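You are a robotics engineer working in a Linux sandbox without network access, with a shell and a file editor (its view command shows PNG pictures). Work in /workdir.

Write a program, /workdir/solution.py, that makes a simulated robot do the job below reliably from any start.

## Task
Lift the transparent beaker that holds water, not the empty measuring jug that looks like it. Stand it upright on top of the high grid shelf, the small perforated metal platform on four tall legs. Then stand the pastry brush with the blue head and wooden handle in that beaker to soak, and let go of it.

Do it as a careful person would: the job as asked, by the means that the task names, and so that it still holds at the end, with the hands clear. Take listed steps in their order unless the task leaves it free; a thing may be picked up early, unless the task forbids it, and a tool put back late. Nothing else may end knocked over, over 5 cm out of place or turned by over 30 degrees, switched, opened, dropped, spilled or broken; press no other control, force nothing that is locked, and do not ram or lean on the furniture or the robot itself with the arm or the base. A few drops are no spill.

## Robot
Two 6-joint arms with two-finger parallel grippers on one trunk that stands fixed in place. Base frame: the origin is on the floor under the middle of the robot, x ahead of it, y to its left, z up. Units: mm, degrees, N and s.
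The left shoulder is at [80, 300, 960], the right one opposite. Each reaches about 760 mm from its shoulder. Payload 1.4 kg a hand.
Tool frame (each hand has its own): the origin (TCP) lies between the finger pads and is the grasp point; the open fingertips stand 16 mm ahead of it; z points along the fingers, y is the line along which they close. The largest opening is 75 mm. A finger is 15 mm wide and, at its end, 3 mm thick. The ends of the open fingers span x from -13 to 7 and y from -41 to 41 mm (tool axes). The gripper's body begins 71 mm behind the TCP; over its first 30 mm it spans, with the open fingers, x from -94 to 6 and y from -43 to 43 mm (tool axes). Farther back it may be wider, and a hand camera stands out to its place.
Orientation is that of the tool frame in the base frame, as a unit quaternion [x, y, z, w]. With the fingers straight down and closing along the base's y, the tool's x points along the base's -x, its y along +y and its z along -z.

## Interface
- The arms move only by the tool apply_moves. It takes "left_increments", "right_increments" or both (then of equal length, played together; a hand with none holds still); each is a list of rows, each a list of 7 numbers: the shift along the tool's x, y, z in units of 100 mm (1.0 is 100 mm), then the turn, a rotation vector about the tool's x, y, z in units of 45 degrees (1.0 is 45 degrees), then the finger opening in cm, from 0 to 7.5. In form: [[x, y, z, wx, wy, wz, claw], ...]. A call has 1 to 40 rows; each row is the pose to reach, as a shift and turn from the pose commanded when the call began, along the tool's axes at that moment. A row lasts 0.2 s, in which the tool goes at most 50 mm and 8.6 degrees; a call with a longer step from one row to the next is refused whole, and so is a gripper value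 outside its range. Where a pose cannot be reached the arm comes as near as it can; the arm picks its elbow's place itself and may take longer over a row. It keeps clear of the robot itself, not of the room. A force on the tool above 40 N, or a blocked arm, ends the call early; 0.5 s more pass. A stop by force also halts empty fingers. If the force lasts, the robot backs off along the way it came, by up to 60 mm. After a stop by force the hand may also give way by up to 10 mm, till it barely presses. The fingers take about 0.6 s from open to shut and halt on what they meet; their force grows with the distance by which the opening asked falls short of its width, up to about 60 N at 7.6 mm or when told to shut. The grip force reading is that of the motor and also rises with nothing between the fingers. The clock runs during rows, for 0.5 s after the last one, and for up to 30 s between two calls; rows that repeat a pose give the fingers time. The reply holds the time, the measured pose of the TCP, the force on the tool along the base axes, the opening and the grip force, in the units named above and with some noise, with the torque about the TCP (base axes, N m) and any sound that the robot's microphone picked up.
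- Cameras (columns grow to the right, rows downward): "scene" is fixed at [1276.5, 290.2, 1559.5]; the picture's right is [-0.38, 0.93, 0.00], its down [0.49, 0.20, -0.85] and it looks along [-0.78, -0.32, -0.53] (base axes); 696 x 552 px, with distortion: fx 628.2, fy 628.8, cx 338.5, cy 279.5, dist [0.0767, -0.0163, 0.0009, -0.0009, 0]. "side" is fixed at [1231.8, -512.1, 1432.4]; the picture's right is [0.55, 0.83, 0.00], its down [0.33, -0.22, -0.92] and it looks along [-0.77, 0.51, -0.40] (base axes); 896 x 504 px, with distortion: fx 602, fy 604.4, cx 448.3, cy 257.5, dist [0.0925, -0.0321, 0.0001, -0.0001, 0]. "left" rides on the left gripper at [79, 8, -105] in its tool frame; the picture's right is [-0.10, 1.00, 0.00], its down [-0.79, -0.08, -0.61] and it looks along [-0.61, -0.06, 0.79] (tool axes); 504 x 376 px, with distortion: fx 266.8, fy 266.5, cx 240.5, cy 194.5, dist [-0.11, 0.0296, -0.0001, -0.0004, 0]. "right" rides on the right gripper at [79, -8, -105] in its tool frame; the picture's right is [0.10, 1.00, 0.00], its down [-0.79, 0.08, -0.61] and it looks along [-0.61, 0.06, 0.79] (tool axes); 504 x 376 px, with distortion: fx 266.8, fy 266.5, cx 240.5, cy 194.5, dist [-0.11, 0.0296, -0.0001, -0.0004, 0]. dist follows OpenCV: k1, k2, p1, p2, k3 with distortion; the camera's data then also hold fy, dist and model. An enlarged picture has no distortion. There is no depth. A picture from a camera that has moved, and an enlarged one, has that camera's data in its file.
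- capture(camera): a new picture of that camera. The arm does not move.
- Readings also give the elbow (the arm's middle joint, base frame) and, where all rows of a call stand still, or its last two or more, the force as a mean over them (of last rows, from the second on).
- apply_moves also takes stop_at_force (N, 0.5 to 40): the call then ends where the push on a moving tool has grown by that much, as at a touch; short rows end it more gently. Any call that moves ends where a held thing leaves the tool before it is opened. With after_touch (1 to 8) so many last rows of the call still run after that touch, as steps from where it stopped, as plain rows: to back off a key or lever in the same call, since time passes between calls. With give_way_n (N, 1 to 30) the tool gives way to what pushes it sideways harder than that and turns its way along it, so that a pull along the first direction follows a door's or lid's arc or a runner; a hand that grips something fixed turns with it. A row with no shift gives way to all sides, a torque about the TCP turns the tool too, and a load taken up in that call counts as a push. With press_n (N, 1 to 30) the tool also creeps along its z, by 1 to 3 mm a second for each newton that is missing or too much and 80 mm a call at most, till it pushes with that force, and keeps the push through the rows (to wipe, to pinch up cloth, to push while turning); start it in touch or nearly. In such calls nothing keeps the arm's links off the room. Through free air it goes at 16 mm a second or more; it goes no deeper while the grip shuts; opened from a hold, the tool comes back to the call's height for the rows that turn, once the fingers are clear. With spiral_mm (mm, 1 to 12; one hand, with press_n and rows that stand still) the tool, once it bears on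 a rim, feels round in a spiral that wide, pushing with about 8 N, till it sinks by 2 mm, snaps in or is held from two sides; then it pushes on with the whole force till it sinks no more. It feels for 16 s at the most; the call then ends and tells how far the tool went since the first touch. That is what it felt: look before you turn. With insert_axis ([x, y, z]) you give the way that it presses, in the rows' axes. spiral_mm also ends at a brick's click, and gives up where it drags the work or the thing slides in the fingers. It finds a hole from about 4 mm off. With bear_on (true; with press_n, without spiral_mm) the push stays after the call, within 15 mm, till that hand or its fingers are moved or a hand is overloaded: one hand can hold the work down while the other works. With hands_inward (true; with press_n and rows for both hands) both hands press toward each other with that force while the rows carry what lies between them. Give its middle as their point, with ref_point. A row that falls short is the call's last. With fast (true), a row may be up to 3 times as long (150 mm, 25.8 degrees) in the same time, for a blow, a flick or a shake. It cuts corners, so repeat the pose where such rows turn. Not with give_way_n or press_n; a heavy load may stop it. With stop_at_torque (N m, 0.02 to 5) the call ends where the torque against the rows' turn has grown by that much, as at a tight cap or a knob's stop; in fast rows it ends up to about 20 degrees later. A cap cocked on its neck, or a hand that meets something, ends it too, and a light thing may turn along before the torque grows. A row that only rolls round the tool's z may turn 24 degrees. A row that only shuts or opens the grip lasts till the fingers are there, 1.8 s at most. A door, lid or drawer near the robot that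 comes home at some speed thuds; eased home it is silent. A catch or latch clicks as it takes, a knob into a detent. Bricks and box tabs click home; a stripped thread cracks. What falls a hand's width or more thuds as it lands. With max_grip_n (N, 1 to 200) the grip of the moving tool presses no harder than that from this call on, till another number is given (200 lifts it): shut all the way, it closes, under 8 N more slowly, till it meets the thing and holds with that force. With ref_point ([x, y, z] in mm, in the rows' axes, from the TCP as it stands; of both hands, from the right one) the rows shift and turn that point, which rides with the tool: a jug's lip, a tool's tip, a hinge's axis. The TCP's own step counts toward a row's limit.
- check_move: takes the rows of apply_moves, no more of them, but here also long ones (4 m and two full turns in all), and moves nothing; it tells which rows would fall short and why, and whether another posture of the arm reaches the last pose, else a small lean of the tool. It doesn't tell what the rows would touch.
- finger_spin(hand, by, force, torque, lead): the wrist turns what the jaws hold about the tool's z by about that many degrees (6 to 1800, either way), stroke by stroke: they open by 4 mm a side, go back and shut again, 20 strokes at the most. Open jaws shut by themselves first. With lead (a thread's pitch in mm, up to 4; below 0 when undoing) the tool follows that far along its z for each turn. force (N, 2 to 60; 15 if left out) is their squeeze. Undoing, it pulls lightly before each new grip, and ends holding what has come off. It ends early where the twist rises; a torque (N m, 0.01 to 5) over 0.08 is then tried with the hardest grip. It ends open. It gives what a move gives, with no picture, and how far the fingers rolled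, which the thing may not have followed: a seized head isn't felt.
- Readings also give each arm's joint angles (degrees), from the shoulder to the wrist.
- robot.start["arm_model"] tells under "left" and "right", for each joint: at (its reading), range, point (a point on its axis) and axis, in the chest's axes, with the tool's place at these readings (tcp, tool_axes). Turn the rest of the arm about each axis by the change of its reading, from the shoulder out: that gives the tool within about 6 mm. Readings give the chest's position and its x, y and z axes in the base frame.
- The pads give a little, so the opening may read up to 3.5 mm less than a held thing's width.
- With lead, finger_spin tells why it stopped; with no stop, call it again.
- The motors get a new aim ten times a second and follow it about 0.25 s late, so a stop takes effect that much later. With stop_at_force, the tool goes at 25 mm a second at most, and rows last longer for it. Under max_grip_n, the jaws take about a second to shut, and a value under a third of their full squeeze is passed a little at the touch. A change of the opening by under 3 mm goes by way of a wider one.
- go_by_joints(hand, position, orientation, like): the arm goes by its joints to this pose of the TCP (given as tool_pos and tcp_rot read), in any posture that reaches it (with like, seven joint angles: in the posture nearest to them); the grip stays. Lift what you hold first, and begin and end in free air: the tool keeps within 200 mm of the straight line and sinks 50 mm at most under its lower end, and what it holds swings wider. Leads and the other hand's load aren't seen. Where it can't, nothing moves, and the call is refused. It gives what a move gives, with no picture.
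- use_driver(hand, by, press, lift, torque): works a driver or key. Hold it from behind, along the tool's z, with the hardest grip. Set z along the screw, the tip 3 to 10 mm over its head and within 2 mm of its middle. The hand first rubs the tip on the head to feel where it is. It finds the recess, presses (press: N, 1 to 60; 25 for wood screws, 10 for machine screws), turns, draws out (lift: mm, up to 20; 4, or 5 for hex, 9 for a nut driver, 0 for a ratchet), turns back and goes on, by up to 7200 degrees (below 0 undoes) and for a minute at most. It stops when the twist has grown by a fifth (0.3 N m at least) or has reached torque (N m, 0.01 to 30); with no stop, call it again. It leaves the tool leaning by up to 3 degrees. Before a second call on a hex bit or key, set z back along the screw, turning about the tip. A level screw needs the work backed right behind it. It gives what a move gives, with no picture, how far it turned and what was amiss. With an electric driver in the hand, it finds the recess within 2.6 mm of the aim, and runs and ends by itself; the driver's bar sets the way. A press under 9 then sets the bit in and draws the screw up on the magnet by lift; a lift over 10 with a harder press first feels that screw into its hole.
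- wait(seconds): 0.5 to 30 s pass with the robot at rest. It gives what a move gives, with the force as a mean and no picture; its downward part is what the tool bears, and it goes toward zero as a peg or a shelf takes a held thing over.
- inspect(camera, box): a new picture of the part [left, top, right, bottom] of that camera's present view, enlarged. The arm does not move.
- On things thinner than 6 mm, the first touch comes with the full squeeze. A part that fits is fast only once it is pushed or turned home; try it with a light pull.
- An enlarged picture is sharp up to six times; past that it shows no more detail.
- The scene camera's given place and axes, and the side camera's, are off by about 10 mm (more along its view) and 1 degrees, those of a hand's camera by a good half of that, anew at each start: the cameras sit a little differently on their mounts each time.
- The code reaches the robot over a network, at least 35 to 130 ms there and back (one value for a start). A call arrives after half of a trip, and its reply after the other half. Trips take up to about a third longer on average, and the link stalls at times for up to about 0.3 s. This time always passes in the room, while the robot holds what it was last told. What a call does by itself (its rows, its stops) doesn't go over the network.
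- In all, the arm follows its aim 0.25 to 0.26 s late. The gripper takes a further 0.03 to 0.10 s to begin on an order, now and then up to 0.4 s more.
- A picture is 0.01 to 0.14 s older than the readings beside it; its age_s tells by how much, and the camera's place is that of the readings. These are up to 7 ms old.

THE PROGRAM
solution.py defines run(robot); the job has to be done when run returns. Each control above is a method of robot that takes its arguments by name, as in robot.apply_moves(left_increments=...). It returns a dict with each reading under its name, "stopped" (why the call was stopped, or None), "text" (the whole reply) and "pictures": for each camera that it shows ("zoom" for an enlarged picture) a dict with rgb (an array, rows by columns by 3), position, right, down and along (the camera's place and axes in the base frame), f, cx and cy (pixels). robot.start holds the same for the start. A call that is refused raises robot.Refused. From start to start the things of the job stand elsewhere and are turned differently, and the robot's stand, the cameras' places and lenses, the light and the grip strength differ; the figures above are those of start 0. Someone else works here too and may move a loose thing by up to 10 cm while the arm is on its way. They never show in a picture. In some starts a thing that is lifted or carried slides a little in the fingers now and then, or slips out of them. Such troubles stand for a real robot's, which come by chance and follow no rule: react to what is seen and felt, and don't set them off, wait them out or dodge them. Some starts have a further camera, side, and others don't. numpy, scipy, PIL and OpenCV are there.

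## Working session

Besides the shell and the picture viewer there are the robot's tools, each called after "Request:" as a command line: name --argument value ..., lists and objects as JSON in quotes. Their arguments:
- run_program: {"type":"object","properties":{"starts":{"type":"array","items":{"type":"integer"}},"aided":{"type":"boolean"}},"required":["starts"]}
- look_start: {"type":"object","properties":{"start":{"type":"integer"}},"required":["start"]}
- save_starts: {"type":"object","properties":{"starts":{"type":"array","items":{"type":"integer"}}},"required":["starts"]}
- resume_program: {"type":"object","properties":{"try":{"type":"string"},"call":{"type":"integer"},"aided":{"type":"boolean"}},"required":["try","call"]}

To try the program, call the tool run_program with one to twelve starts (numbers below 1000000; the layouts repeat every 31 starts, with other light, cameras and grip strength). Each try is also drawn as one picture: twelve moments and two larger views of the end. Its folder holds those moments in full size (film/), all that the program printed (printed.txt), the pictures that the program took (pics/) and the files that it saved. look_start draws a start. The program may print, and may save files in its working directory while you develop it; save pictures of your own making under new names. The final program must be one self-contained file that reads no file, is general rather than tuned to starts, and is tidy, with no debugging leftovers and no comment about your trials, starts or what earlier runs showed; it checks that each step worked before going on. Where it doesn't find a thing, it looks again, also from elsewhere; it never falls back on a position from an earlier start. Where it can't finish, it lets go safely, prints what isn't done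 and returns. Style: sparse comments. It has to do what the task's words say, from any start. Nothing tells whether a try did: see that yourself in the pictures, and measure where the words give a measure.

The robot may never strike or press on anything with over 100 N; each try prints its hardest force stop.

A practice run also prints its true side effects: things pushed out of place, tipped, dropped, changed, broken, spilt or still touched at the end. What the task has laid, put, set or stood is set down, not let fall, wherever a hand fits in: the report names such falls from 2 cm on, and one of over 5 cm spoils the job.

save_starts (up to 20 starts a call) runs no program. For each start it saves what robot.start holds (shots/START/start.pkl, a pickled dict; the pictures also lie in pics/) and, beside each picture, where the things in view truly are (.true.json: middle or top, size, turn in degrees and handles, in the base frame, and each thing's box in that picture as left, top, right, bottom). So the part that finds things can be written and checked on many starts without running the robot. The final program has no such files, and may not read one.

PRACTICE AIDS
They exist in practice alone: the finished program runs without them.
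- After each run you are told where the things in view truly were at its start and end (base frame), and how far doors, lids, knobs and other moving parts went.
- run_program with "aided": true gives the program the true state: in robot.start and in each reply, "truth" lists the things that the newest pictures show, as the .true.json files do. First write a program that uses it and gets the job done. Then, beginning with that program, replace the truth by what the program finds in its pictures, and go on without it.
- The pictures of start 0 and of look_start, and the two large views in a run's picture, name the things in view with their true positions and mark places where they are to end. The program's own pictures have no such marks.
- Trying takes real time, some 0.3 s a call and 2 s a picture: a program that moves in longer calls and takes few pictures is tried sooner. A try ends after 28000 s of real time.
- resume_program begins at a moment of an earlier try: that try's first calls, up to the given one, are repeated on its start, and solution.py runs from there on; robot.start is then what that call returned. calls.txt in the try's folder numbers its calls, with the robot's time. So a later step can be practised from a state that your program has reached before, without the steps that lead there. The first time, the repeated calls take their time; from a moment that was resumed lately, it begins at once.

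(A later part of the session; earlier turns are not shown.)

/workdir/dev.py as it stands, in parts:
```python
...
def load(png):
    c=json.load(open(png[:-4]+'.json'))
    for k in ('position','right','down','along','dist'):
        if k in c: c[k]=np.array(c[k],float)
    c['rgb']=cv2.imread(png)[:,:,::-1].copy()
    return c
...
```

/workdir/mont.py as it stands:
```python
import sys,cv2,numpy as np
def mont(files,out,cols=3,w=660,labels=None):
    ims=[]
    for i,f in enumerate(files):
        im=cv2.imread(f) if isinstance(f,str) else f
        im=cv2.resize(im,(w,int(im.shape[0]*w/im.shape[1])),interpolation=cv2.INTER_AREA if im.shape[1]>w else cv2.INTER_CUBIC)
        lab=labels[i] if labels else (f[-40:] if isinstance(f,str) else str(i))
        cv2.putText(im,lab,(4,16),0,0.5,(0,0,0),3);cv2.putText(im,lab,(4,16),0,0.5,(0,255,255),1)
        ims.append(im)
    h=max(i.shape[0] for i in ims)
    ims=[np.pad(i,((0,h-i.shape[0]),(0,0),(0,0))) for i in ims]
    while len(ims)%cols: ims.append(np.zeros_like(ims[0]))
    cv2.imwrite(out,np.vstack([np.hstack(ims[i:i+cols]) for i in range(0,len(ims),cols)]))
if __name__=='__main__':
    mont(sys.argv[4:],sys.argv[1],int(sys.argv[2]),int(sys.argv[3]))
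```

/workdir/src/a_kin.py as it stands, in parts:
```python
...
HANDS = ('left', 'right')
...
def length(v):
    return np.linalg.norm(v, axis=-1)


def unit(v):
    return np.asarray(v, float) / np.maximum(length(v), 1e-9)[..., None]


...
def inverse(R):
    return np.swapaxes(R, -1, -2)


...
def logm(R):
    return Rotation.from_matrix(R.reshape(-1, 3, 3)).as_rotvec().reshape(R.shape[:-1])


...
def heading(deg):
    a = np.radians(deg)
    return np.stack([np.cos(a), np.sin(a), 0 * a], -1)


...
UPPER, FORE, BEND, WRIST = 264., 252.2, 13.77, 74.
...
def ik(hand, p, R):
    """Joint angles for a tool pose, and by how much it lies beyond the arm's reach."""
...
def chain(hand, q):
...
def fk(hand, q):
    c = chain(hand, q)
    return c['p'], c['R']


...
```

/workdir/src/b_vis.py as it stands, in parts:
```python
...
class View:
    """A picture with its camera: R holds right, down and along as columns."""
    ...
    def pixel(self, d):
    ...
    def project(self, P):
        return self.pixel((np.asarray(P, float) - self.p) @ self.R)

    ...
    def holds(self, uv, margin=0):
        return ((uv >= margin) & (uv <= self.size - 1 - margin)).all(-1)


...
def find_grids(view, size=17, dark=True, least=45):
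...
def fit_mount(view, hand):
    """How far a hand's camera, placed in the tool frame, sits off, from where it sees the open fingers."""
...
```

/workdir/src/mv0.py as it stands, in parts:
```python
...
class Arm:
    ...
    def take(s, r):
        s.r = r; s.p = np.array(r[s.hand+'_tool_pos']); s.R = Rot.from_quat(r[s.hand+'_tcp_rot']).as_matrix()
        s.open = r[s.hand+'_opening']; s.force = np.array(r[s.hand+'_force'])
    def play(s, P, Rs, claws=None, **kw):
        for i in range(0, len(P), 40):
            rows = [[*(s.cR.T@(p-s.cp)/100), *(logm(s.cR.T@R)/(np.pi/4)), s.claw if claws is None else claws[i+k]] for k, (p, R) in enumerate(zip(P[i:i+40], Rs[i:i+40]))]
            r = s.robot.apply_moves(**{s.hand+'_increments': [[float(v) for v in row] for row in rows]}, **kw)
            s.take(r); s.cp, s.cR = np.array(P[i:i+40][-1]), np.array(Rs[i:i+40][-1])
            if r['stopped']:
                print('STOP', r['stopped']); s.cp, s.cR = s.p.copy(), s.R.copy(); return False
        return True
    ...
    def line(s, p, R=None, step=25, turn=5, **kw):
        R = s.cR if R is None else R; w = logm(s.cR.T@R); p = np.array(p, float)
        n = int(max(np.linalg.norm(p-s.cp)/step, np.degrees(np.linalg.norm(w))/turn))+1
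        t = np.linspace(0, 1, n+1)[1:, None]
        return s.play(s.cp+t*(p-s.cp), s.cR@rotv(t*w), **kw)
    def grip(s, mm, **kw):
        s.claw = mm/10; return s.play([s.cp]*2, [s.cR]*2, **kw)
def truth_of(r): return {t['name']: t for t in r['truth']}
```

```bash
cd /workdir && cat > src/c_body.py <<'EOF'

# ---------------------------------------------------------------- clearances

# Balls (x, y, z, radius) in the tool frame; a finger's y counts from its pad.
FINGER_BALLS = np.array([[2, 2, 12, 4], [-9, 2, 12, 4], [1, 3, -2, 5], [-20, 3, -2, 5], [0, 6, -20, 7],
                         [-19, 6, -22, 8], [-38, 5, -21, 6], [-3, 11, -42, 11], [-30, 11, -44, 12],
                         [-58, 9, -43, 10], [-6, 15, -66, 15], [-34, 15, -66, 15], [-60, 12, -62, 12],
                         [-84, 12, -60, 12]], float)
PALM_BALLS = np.array([[-8, 30, -80, 16], [-8, -30, -80, 16], [-8, 0, -80, 16], [-80, 30, -80, 16],
                       [-80, -30, -80, 16], [-44, 32, -80, 16], [-44, -32, -80, 16], [-85, 0, -95, 21],
                       [-44, 0, -100, 32], [-44, 0, -135, 32], [-44, 0, -167, 34], [5, 3, -118, 10],
                       [30, 3, -117, 10], [55, 3, -116, 10], [87, 7, -115, 21]], float)


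def body(hand, q, opening):
    """The arm as balls: centres and radii. The fingers' balls come first."""
    c = chain(hand, q)
    finger = FINGER_BALLS + [0, opening / 2, 0, 0]
    tool = np.r_[finger, finger * [1, -1, 1, 1], PALM_BALLS * [1, 1 if hand == 'left' else -1, 1, 1]]
    rest = [(c['wrist'] - 68 * c['x0'], 42), ((c['wrist'] + c['knuckle']) / 2 - 25 * c['x0'], 40), (c['knuckle'], 47)]
    rest += [(c['knuckle'] + t * (c['elbow'] - c['knuckle']), r) for t, r in ((.2, 42), (.4, 42), (.6, 44), (.8, 50))]
    rest += [(c['elbow'], 58), (.7 * c['elbow'] + .3 * c['shoulder'], 45), (.4 * c['elbow'] + .6 * c['shoulder'], 45)]
    centres = np.concatenate([c['p'][..., None, :] + tool[:, :3] @ inverse(c['R']),
                              np.stack([centre for centre, _ in rest], -2)], -2)
    return centres, np.r_[tool[:, 3], [r for _, r in rest]]


def from_box(P, low, high):
    d = np.maximum(np.asarray(low) - P, P - np.asarray(high))
    return length(np.maximum(d, 0)) + np.minimum(d.max(-1), 0)


def from_post(P, foot, radius, top):
    side, above = length(P[..., :2] - foot[:2]) - radius, P[..., 2] - top
    return np.hypot(np.maximum(side, 0), np.maximum(above, 0)) + np.minimum(np.maximum(side, above), 0)

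EOF
cat > tmp/g2.py <<'EOF'
import sys; sys.path.insert(0,'.')
from dev import *
exec(''.join(open(f'src/{n}.py').read() for n in ('a_kin','b_vis','c_body')))
ims=[]
for s,cam,hand in ((15,'scene','right'),(12,'scene','left'),(26,'side','left'),(28,'side','left'),(14,'side','left'),(0,'side','left')):
    st=pickle.load(open(f'shots/{s}/start.pkl','rb')); v=View(st['pictures'][cam])
    p=np.array(st[hand+'_tool_pos']); R=Rotation.from_quat(st[hand+'_tcp_rot']).as_matrix()
    mid=p+[-40,0,170]; sc=v.f[0]/np.linalg.norm(mid-v.p); uv=v.project(mid); r=260*sc; k=320/r
    M=np.array([[k,0,320-uv[0]*k],[0,k,320-uv[1]*k]])
    im=cv2.warpAffine((255*(v.rgb[:,:,::-1]/255.)**.55).astype(np.uint8),M,(640,640),flags=cv2.INTER_CUBIC)
    C,rad=body(hand,ik(hand,p,R)[0],75)
    for c,a in zip(C,rad):
        u=M@np.r_[v.project(c),1]; cv2.circle(im,tuple(u.round().astype(int)),int(a*k*v.f[0]/((c-v.p)@v.R[:,2])),(0,0,255),1,cv2.LINE_AA)
    ims.append(im)
mont(ims,'tmp/a.png',3,640)
EOF
python3 tmp/g2.py
```

```text
(no output)
```

View /workdir/tmp/a.png

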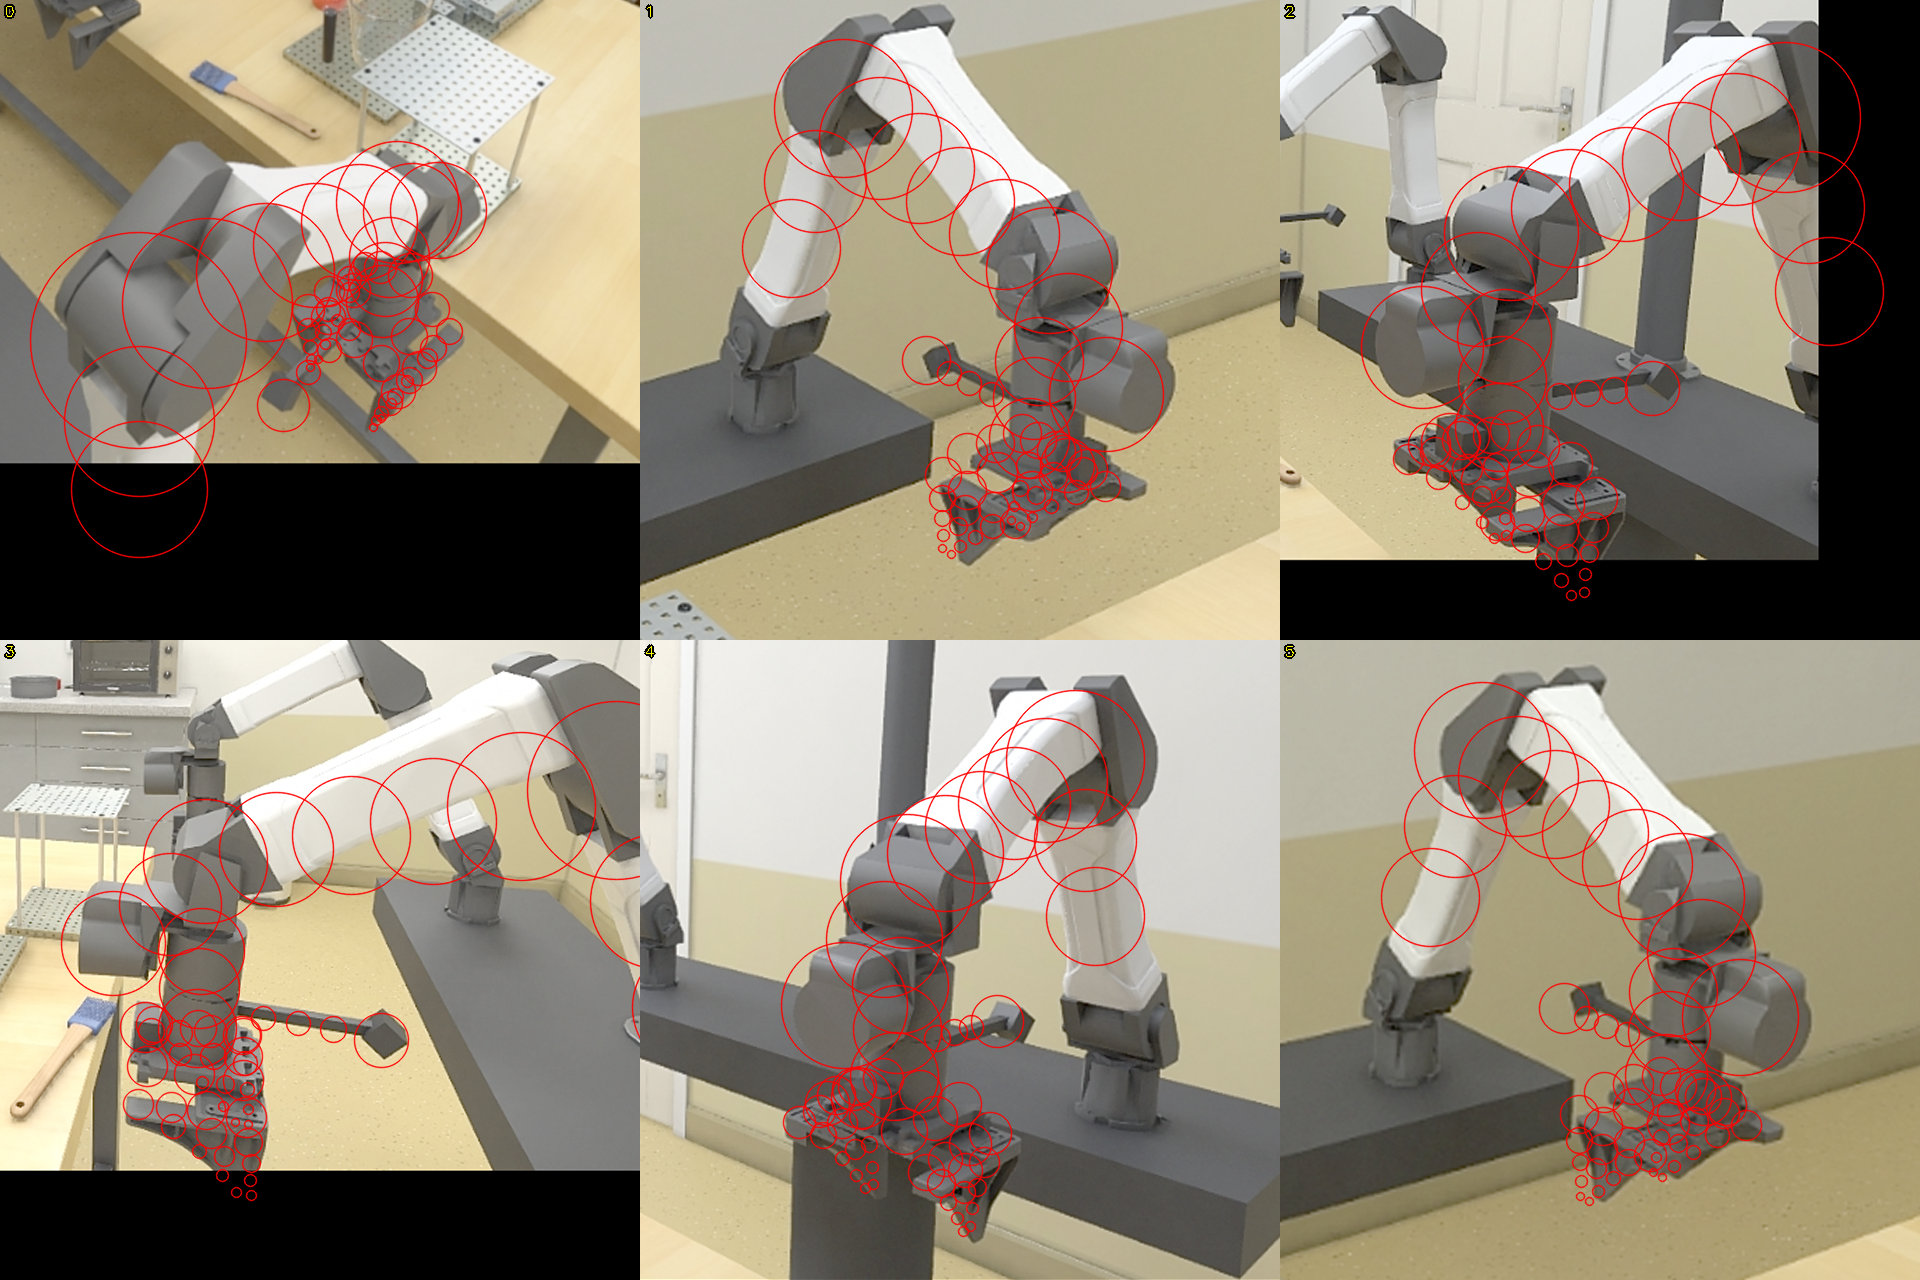

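```bash
cd /workdir && python3 - <<'EOF'
s=open('src/c_body.py').read()
s=s.replace("""    rest += [(c['knuckle'] + t * (c['elbow'] - c['knuckle']), r) for t, r in ((.2, 42), (.4, 42), (.6, 44), (.8, 50))]
    rest += [(c['elbow'], 58), (.7 * c['elbow'] + .3 * c['shoulder'], 45), (.4 * c['elbow'] + .6 * c['shoulder'], 45)]
""","""    back = c['elbow'] - c['knuckle']
    hump = 55 * np.cross(c['n'], unit(back))
    rest += [(c['knuckle'] + t * (back + hump), 40) for t in (.2, .38, .56, .74)]
    rest += [(c['elbow'] + .3 * hump, 72)] + [(c['elbow'] + t * (c['shoulder'] - c['elbow']), 45) for t in (.3, .55)]
""")
open('src/c_body.py','w').write(s)
EOF
cat src/a_kin.py src/b_vis.py src/c_body.py > solution.py && sed 's/Rot\.from/Rotation.from/' src/mv0.py >> solution.py && cat >> solution.py <<'EOF'
def run(robot):
    T=truth_of(robot.start); sh=np.array(T['high grid shelf']['top']); log=[]
    b=T['transparent beaker']; ax=np.array(b['centre'])+13*heading(b['yaw'])
    rng=np.random.default_rng(int(sh[0]+sh[1]+ax[0]))
    def gap(hand,q):
        C,r=body(hand,q,0)
        d=np.minimum(from_box(C,sh-[76,76,200],sh+[76,76,0]),from_post(C,ax,98,983))
        d=np.minimum(d,from_box(C,[sh[0]-90,-900,0],[2000,900,875])); d=np.minimum(d,from_box(C,[sh[0]+70,-900,0],[2000,900,940]))
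        d=np.minimum(d,(C[...,1]+200 if hand=='left' else 200-C[...,1])+20); d=np.minimum(d,from_box(C,[-200,-500,0],[170,500,900]))
        return (d-r).min(-1)
    G=np.mgrid[-60:61:30,-60:61:30,0:1].reshape(3,-1).T
    for hand in HANDS:
        a=Arm(robot,hand); a.line(a.cp+[-40,0,60])
        def go(q):
            Q=np.linspace(ik(hand,a.cp,a.cR)[0],q,200); P,R=fk(hand,Q); bend=Q[:,2]-BEND
            dt=np.max([np.abs(np.diff(Q,axis=0)).max(1)/30,length(np.diff(P,axis=0))/160,np.degrees(length(logm(inverse(R[:-1])@R[1:])))/36,np.abs(np.diff(np.hypot(bend,26)-bend))/4],0)
            t=np.r_[0,np.cumsum(dt)]; n=int(t[-1]/.2)+1
            u=np.interp(np.linspace(0,t[-1],n+1)[1:],t,np.linspace(0,1,200))
            a.play(*fk(hand,Q[0]+np.r_[u,1,1,1,1][:,None]*(q-Q[0])))
        home=np.array([0,-5,80,70,0,0.]); go(home); a.grip(0)
        v=View(robot.start['pictures'][hand]); R0=Rotation.from_quat(robot.start[hand+'_tcp_rot']).as_matrix()
        mp,mR=R0.T@(v.p-robot.start[hand+'_tool_pos']),R0.T@v.R
        q=rng.uniform([-60,-15,25,-70,-75,-106],[60,95,120,82,75,106],(400000,6)); p,R=fk(hand,q)
        k=(p[:,2]>900)&(p[:,0]>330)&(np.abs(p[:,1])<450); q,p,R=q[k],p[k],R[k]
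        cam,cR=p+R@mp,R@mR; seen=np.zeros((len(q),3))
        for j,tgt in enumerate((sh,sh-[0,0,168],sh+[110,200,-168])):
            d=tgt+G-cam[:,None]; uv=v.pixel(d@cR)
            ok=v.holds(uv,15)&(uv[...,1]<165+1.1*np.abs(uv[...,0]-245))&(unit(d)[...,2]<-.42)&(length(d)<390)&(length(d)>150)
            if j==1: ok&=np.abs((cam[:,None]+d*((1041-cam[:,None,2:])/d[...,2:]))[...,:2]-sh[:2]).max(-1)>80
            seen[:,j]=ok.mean(1)
        k=seen.max(1)>.9; q,seen=q[k],seen[k]; k=gap(hand,q)>40; q,seen=q[k],seen[k]
        print(hand,len(q),q.min(0),q.max(0))
        done=[]; sc=np.array([25,25,25,25,30,70])
        feat=np.c_[q/sc,q[:,1:4].sum(1)/20,60/q[:,2]*1.5]
        for n in range(30):
            cur=ik(hand,a.cp,a.cR)[0]
            score=(np.min([length(feat-f) for f in done],0) if done else 0)+.8*(seen[:,:2].max(1)>.99)-.002*length(q-cur)+rng.random(len(q))*.3
            for i in np.argsort(-score)[:300]:
                if gap(hand,np.linspace(cur,q[i],25)).min()>35: break
            else: break
            done.append(feat[i]); go(q[i]); a.take(robot.wait(seconds=1.5))
            log.append(dict(hand=hand,qc=q[i],pic=robot.capture(camera=hand)['pictures'][hand],p=a.p,R=a.R,j=a.r[hand+'_joint angles'],force=a.force))
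        cur=ik(hand,a.cp,a.cR)[0]
        if gap(hand,np.linspace(cur,home,25)).min()<30: go(cur+[0,-15,0,0,0,0])
        go(home)
    pickle.dump(dict(log=log,T=T,start=robot.start),open('calib.pkl','wb'))
EOF
```

```text
(no output)
```

Request:
run_program --starts '[12,5,2,17,9,28]' --aided true

```text
start 12: the program ran to its end; ended at 439 s after 188 calls; force stops 0; side effects: none; picture: runs/009_start12/film.png
truly, at the start (base frame, mm): transparent beaker middle [687.0, 45.0, 928.0], turned 0.0 degrees; high grid shelf top [581.0, -152.0, 1041.0], turned 0.0 degrees; pastry brush middle [617.0, 230.0, 866.0], turned 75.0 degrees; beaker top [700.0, 45.0, 877.0], turned 0.0 degrees; measuring cup middle [707.0, 396.0, 877.0], turned 0.0 degrees; measuring cup middle [771.0, 208.0, 875.0], turned 63.0 degrees; measuring cup middle [778.0, 213.0, 882.0], turned 63.0 degrees
truly, at the end (base frame, mm): transparent beaker middle [687.0, 45.0, 928.0], turned 0.0 degrees; high grid shelf top [581.0, -152.0, 1041.0], turned 0.0 degrees; pastry brush middle [617.0, 230.0, 866.0], turned 75.0 degrees; beaker top [700.0, 45.0, 877.0], turned 0.0 degrees; measuring cup middle [707.0, 396.0, 877.0], turned 0.0 degrees
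left 368 [ -58.88025516    3.32975045   25.00862451  -67.85415524  -74.70277156
 -105.83250153] [  5.82585084  63.58912599 116.93202819  81.92475747  73.00501857
 105.98751626]
right 793 [ -27.0638662   -14.0653509    25.35547114  -60.77533589  -74.93082396
 -105.6183047 ] [ 59.53818608  65.0281286  119.92775347  81.9980288   74.79931818
 105.96539443]

start 5: the program ran to its end; ended at 414 s after 188 calls; force stops 0; side effects: none; picture: runs/009_start5/film.png
truly, at the start (base frame, mm): transparent beaker middle [696.0, -80.0, 928.0], turned 47.0 degrees; high grid shelf top [581.0, -252.0, 1041.0], turned 0.0 degrees; pastry brush middle [547.0, 101.0, 866.0], turned 83.0 degrees; beaker top [705.0, -70.0, 877.0], turned 47.0 degrees; measuring cup middle [707.0, 296.0, 877.0], turned 0.0 degrees; wax paper box lid middle [722.0, 520.0, 919.0], turned to 18.6 degrees (shut 0.0, open 130.0); wax paper box middle [719.0, 532.0, 886.0], turned 18.0 degrees; wax paper roll middle [718.0, 534.0, 883.0], turned 18.0 degrees; measuring cup middle [771.0, 108.0, 875.0], turned 63.0 degrees; measuring cup middle [778.0, 113.0, 882.0], turned 63.0 degrees
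truly, at the end (base frame, mm): transparent beaker middle [696.0, -80.0, 928.0], turned 47.0 degrees; high grid shelf top [581.0, -252.0, 1041.0], turned 0.0 degrees; pastry brush middle [547.0, 101.0, 866.0], turned 83.0 degrees; beaker top [705.0, -70.0, 877.0], turned 47.0 degrees; measuring cup middle [707.0, 296.0, 877.0], turned 0.0 degrees
truly, parts that move: wax paper box lid turns from 0 (shut) to 130 (open) degrees: 18.6 at the start, 18.6 to 18.6 on the way, 18.6 at the end
left 199 [ -52.46066622   22.17846519   25.06530387  -50.75407104  -72.36220205
 -105.64724309] [ -3.90694253  67.82363816 112.74021339  80.92485769  72.55857358
 105.72941259]
right 991 [ -42.65940352  -14.58279843   25.13481142  -47.96825556  -74.93403573
 -105.94782834] [ 51.72688168  66.21339705 119.67813866  81.95438491  74.88669809
 105.96267403]

start 2: the program ran to its end; ended at 419 s after 189 calls; force stops 1, the hardest at 40 N; side effects: none; picture: runs/009_start2/film.png
truly, at the start (base frame, mm): transparent beaker middle [775.0, -71.0, 928.0], turned 91.0 degrees; high grid shelf top [631.0, -252.0, 1041.0], turned 0.0 degrees; pastry brush middle [620.0, 103.0, 866.0], turned -104.0 degrees; beaker top [775.0, -58.0, 877.0], turned 91.0 degrees; measuring cup middle [757.0, 296.0, 877.0], turned 0.0 degrees; wax paper box lid middle [772.0, 520.0, 919.0], turned to 18.6 degrees (shut 0.0, open 130.0); wax paper box middle [769.0, 532.0, 886.0], turned 18.0 degrees; wax paper roll middle [768.0, 534.0, 883.0], turned 18.0 degrees
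truly, at the end (base frame, mm): transparent beaker middle [775.0, -71.0, 928.0], turned 91.0 degrees; high grid shelf top [631.0, -252.0, 1041.0], turned 0.0 degrees; pastry brush middle [619.0, 34.0, 866.0], turned -103.0 degrees; beaker top [775.0, -58.0, 877.0], turned 91.0 degrees; measuring cup middle [757.0, 296.0, 877.0], turned 0.0 degrees
truly, parts that move: wax paper box lid turns from 0 (shut) to 130 (open) degrees: 18.6 at the start, 18.6 to 18.6 on the way, 18.6 at the end
left 130 [ -52.72492765   29.89840182   25.18841868  -59.08407305  -66.50016413
 -105.99120291] [ -5.46279938  69.13370892 103.87579413  79.55335737  54.64740835
 105.87299342]
STOP stopped in row 3 (left hand): the force on the tool passed its limit at 40 N (the readings are from after the stop); the commanded pose is now the measured one
right 792 [ -35.59966503  -14.11043764   25.18914465  -61.6591122   -74.55735782
 -105.91644948] [ 45.20272122  67.58370007 119.93703831  81.96758828  74.7594671
 105.99288498]

start 17: the program ran to its end; ended at 437 s after 188 calls; force stops 0; side effects: none; picture: runs/009_start17/film.png
truly, at the start (base frame, mm): transparent beaker middle [687.0, -5.0, 928.0], turned 0.0 degrees; high grid shelf top [581.0, -202.0, 1041.0], turned 0.0 degrees; pastry brush middle [523.0, 141.0, 866.0], turned 94.0 degrees; beaker top [700.0, -5.0, 877.0], turned 0.0 degrees; measuring cup middle [707.0, 346.0, 877.0], turned 0.0 degrees; measuring cup middle [771.0, 158.0, 875.0], turned 63.0 degrees; measuring cup middle [778.0, 163.0, 882.0], turned 63.0 degrees; wax paper box lid middle [722.0, 570.0, 919.0], turned to 18.6 degrees (shut 0.0, open 130.0); wax paper box middle [719.0, 582.0, 886.0], turned 18.0 degrees;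 wax paper roll middle [718.0, 584.0, 883.0], turned 18.0 degrees
truly, at the end (base frame, mm): transparent beaker middle [687.0, -5.0, 928.0], turned 0.0 degrees; high grid shelf top [581.0, -202.0, 1041.0], turned 0.0 degrees; pastry brush middle [523.0, 141.0, 866.0], turned 94.0 degrees; beaker top [700.0, -5.0, 877.0], turned 0.0 degrees; measuring cup middle [707.0, 346.0, 877.0], turned 0.0 degrees
truly, parts that move: wax paper box lid turns from 0 (shut) to 130 (open) degrees: 18.6 at the start, 18.6 to 18.6 on the way, 18.6 at the end
left 268 [ -55.85870251   12.39570978   25.86665258  -56.06353828  -73.95480454
 -105.9428277 ] [  2.85565097  67.36053054 115.67992678  80.40106945  67.06349841
 105.90879934]
right 828 [ -32.81286814  -14.87418806   25.15978144  -28.91832682  -74.98718098
 -105.85885374] [ 56.44519397  61.86284315 119.89374922  81.92091914  74.79886991
 105.92102761]

start 9: the program ran to its end; ended at 428 s after 188 calls; force stops 0; side effects: none; picture: runs/009_start9/film.png
truly, at the start (base frame, mm): transparent beaker middle [744.0, 20.0, 928.0], turned -143.0 degrees; high grid shelf top [581.0, -152.0, 1041.0], turned 0.0 degrees; pastry brush middle [601.0, 216.0, 866.0], turned 139.0 degrees; measuring cup middle [707.0, 396.0, 877.0], turned 0.0 degrees; measuring cup middle [771.0, 208.0, 875.0], turned 63.0 degrees; measuring cup middle [778.0, 213.0, 882.0], turned 63.0 degrees
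truly, at the end (base frame, mm): transparent beaker middle [744.0, 20.0, 928.0], turned -143.0 degrees; high grid shelf top [581.0, -152.0, 1041.0], turned 0.0 degrees; pastry brush middle [601.0, 216.0, 866.0], turned 139.0 degrees; beaker top [733.0, 12.0, 877.0], turned -143.0 degrees; measuring cup middle [707.0, 396.0, 877.0], turned 0.0 degrees
left 468 [ -59.30355634    7.62131231   25.13063667  -63.6432323   -74.950923
 -105.81359984] [  5.10303955  70.28598114 119.39144892  81.24504534  66.36548267
 105.98718413]
right 816 [ -28.09847338  -14.8607145    25.26478128  -66.7060676   -74.71013118
 -105.95249432] [ 59.2638133   62.68731156 119.73223288  81.90366069  74.97741459
 105.9345108 ]

start 28: the program ran to its end; ended at 438 s after 188 calls; force stops 0; side effects: none; picture: runs/009_start28/film.png
truly, at the start (base frame, mm): transparent beaker middle [781.0, 43.0, 928.0], turned 15.0 degrees; high grid shelf top [631.0, -152.0, 1041.0], turned 0.0 degrees; pastry brush middle [567.0, 183.0, 866.0], turned -103.0 degrees; beaker top [794.0, 46.0, 877.0], turned 15.0 degrees; measuring cup middle [757.0, 396.0, 877.0], turned 0.0 degrees; measuring cup middle [821.0, 208.0, 875.0], turned 63.0 degrees; measuring cup middle [828.0, 213.0, 882.0], turned 63.0 degrees
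truly, at the end (base frame, mm): transparent beaker middle [781.0, 43.0, 928.0], turned 15.0 degrees; high grid shelf top [631.0, -152.0, 1041.0], turned 0.0 degrees; pastry brush middle [567.0, 183.0, 866.0], turned -103.0 degrees; beaker top [794.0, 46.0, 877.0], turned 15.0 degrees; measuring cup middle [757.0, 396.0, 877.0], turned 0.0 degrees
left 259 [ -54.96429504   12.60271192   25.19520554  -52.82028168  -74.81689953
 -105.77698463] [  5.0389464   63.14013031 113.20870547  79.46894116  59.5738641
 105.71177087]
right 630 [ -24.29056756  -13.304812     25.23946534  -55.96578308  -74.93117224
 -105.93077527] [ 54.20039828  71.76332422 119.56340375  81.81974403  74.58259493
 105.82816697]
```

```bash
cd /workdir && grep -n -i -B2 -A2 "stop" runs/009_start2/calls.txt | head -20; cat > tmp/cal10.py <<'EOF'
import sys,time; sys.path.insert(0,'.')
from dev import *
exec(open('src/a_kin.py').read()+open('src/b_vis.py').read())
np.set_printoptions(suppress=True,linewidth=220,precision=2)
P={}
for s in (12,5,2,17,9,28):
  D=pickle.load(open(f'runs/009_start{s}/calib.pkl','rb')); sh=np.array(D['T']['high grid shelf']['top']); st=D['start']
  for hand in HANDS:
    v=View(st['pictures'][hand]); R=Rotation.from_quat(st[hand+'_tcp_rot']).as_matrix()
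    v.p,v.R=R.T@(v.p-st[hand+'_tool_pos']),R.T@v.R; true_mp=v.p+fit_mount(v,hand)[0]
    LL=[L for L in D['log'] if L['hand']==hand]; V=[View(L['pic']) for L in LL]
    mps=np.array([L['R'].T@(v.p-L['p']) for L,v in zip(LL,V)]); mp=np.median(mps,0)
    mR=Rotation.from_matrix([L['R'].T@v.R for L,v in zip(LL,V)]).mean().as_matrix(); M=[]
    for k,(L,v) in enumerate(zip(LL,V)):
        R=v.R@mR.T; p=v.p-R@mp; q=ik(hand,p,R)[0]
        if np.abs(q-L['qc']).max()>6: print('  off',s,hand,k,q,L['qc'],L['force'])
        for g in find_grids(v):
            o=v.p+v.R@g.spot-sh
            if abs(o[0]-60)>220 or abs(o[1]-100)>250: continue
            if abs(o[2])<50: kind=0
            elif abs(o[2]+168)<50: kind=1 if o[1]<90 else 2
            else: continue
            M.append(dict(k=k,q=q,p=p,R=R,g=g.__dict__,kind=kind))
    P[s,hand]=sh,mp,mR,true_mp-mp,M
    print(s,hand,mp,mps.std(0),true_mp,len(M),sum(m['g']['whole'] and m['kind']<2 for m in M))
pickle.dump(P,open('tmp/marks2.pkl','wb'))
EOF
python3 tmp/cal10.py
```

```text
12 left [  79.31    7.68 -104.09] [1.13 0.6  0.53] [ 74.57   4.04 -97.34] 50 26
12 right [  79.1    -7.68 -104.04] [0.44 0.41 0.21] [ 73.57 -13.28 -97.42] 59 27
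5 left [  78.44    7.71 -104.39] [1.09 0.5  0.5 ] [  84.43    3.56 -110.96] 47 12
5 right [  79.17   -7.48 -104.82] [0.48 0.65 0.3 ] [  77.52  -10.67 -108.94] 53 29
  off 2 left 1 [-20.26  55.77  28.72  72.2  -16.79  94.46] [-19.98  56.66  25.39  79.55 -17.14  94.27] [-20.1   5.3 -11.1]
  off 2 left 2 [-21.93  56.73  29.47  70.16 -18.14  94.36] [-35.69  55.17  25.19  15.9  -28.03  92.8 ] [11.9 -4.6  2. ]
2 left [  79.96    7.56 -104.84] [0.8  0.36 0.49] [  78.13    5.98 -111.14] 40 6
2 right [  79.01   -7.71 -104.36] [0.31 0.34 0.2 ] [  81.23   -8.5  -102.87] 54 29
17 left [  80.14    7.75 -104.54] [0.71 0.45 0.44] [ 65.53  11.66 -99.91] 49 16
17 right [  79.14   -7.81 -104.3 ] [0.35 0.3  0.27] [  78.07   -8.9  -112.96] 54 33
9 left [  80.01    7.4  -105.17] [1.22 0.4  0.61] [ 70.25  12.13 -93.13] 51 25
9 right [  78.8    -7.66 -104.12] [0.42 0.46 0.22] [  85.78  -10.68 -107.8 ] 63 28
28 left [  78.81    7.72 -105.06] [0.87 0.6  0.43] [ 70.61   8.75 -93.95] 50 23
28 right [  77.6    -7.57 -102.91] [0.35 0.64 0.24] [  89.81   -9.35 -114.97] 54 28
```

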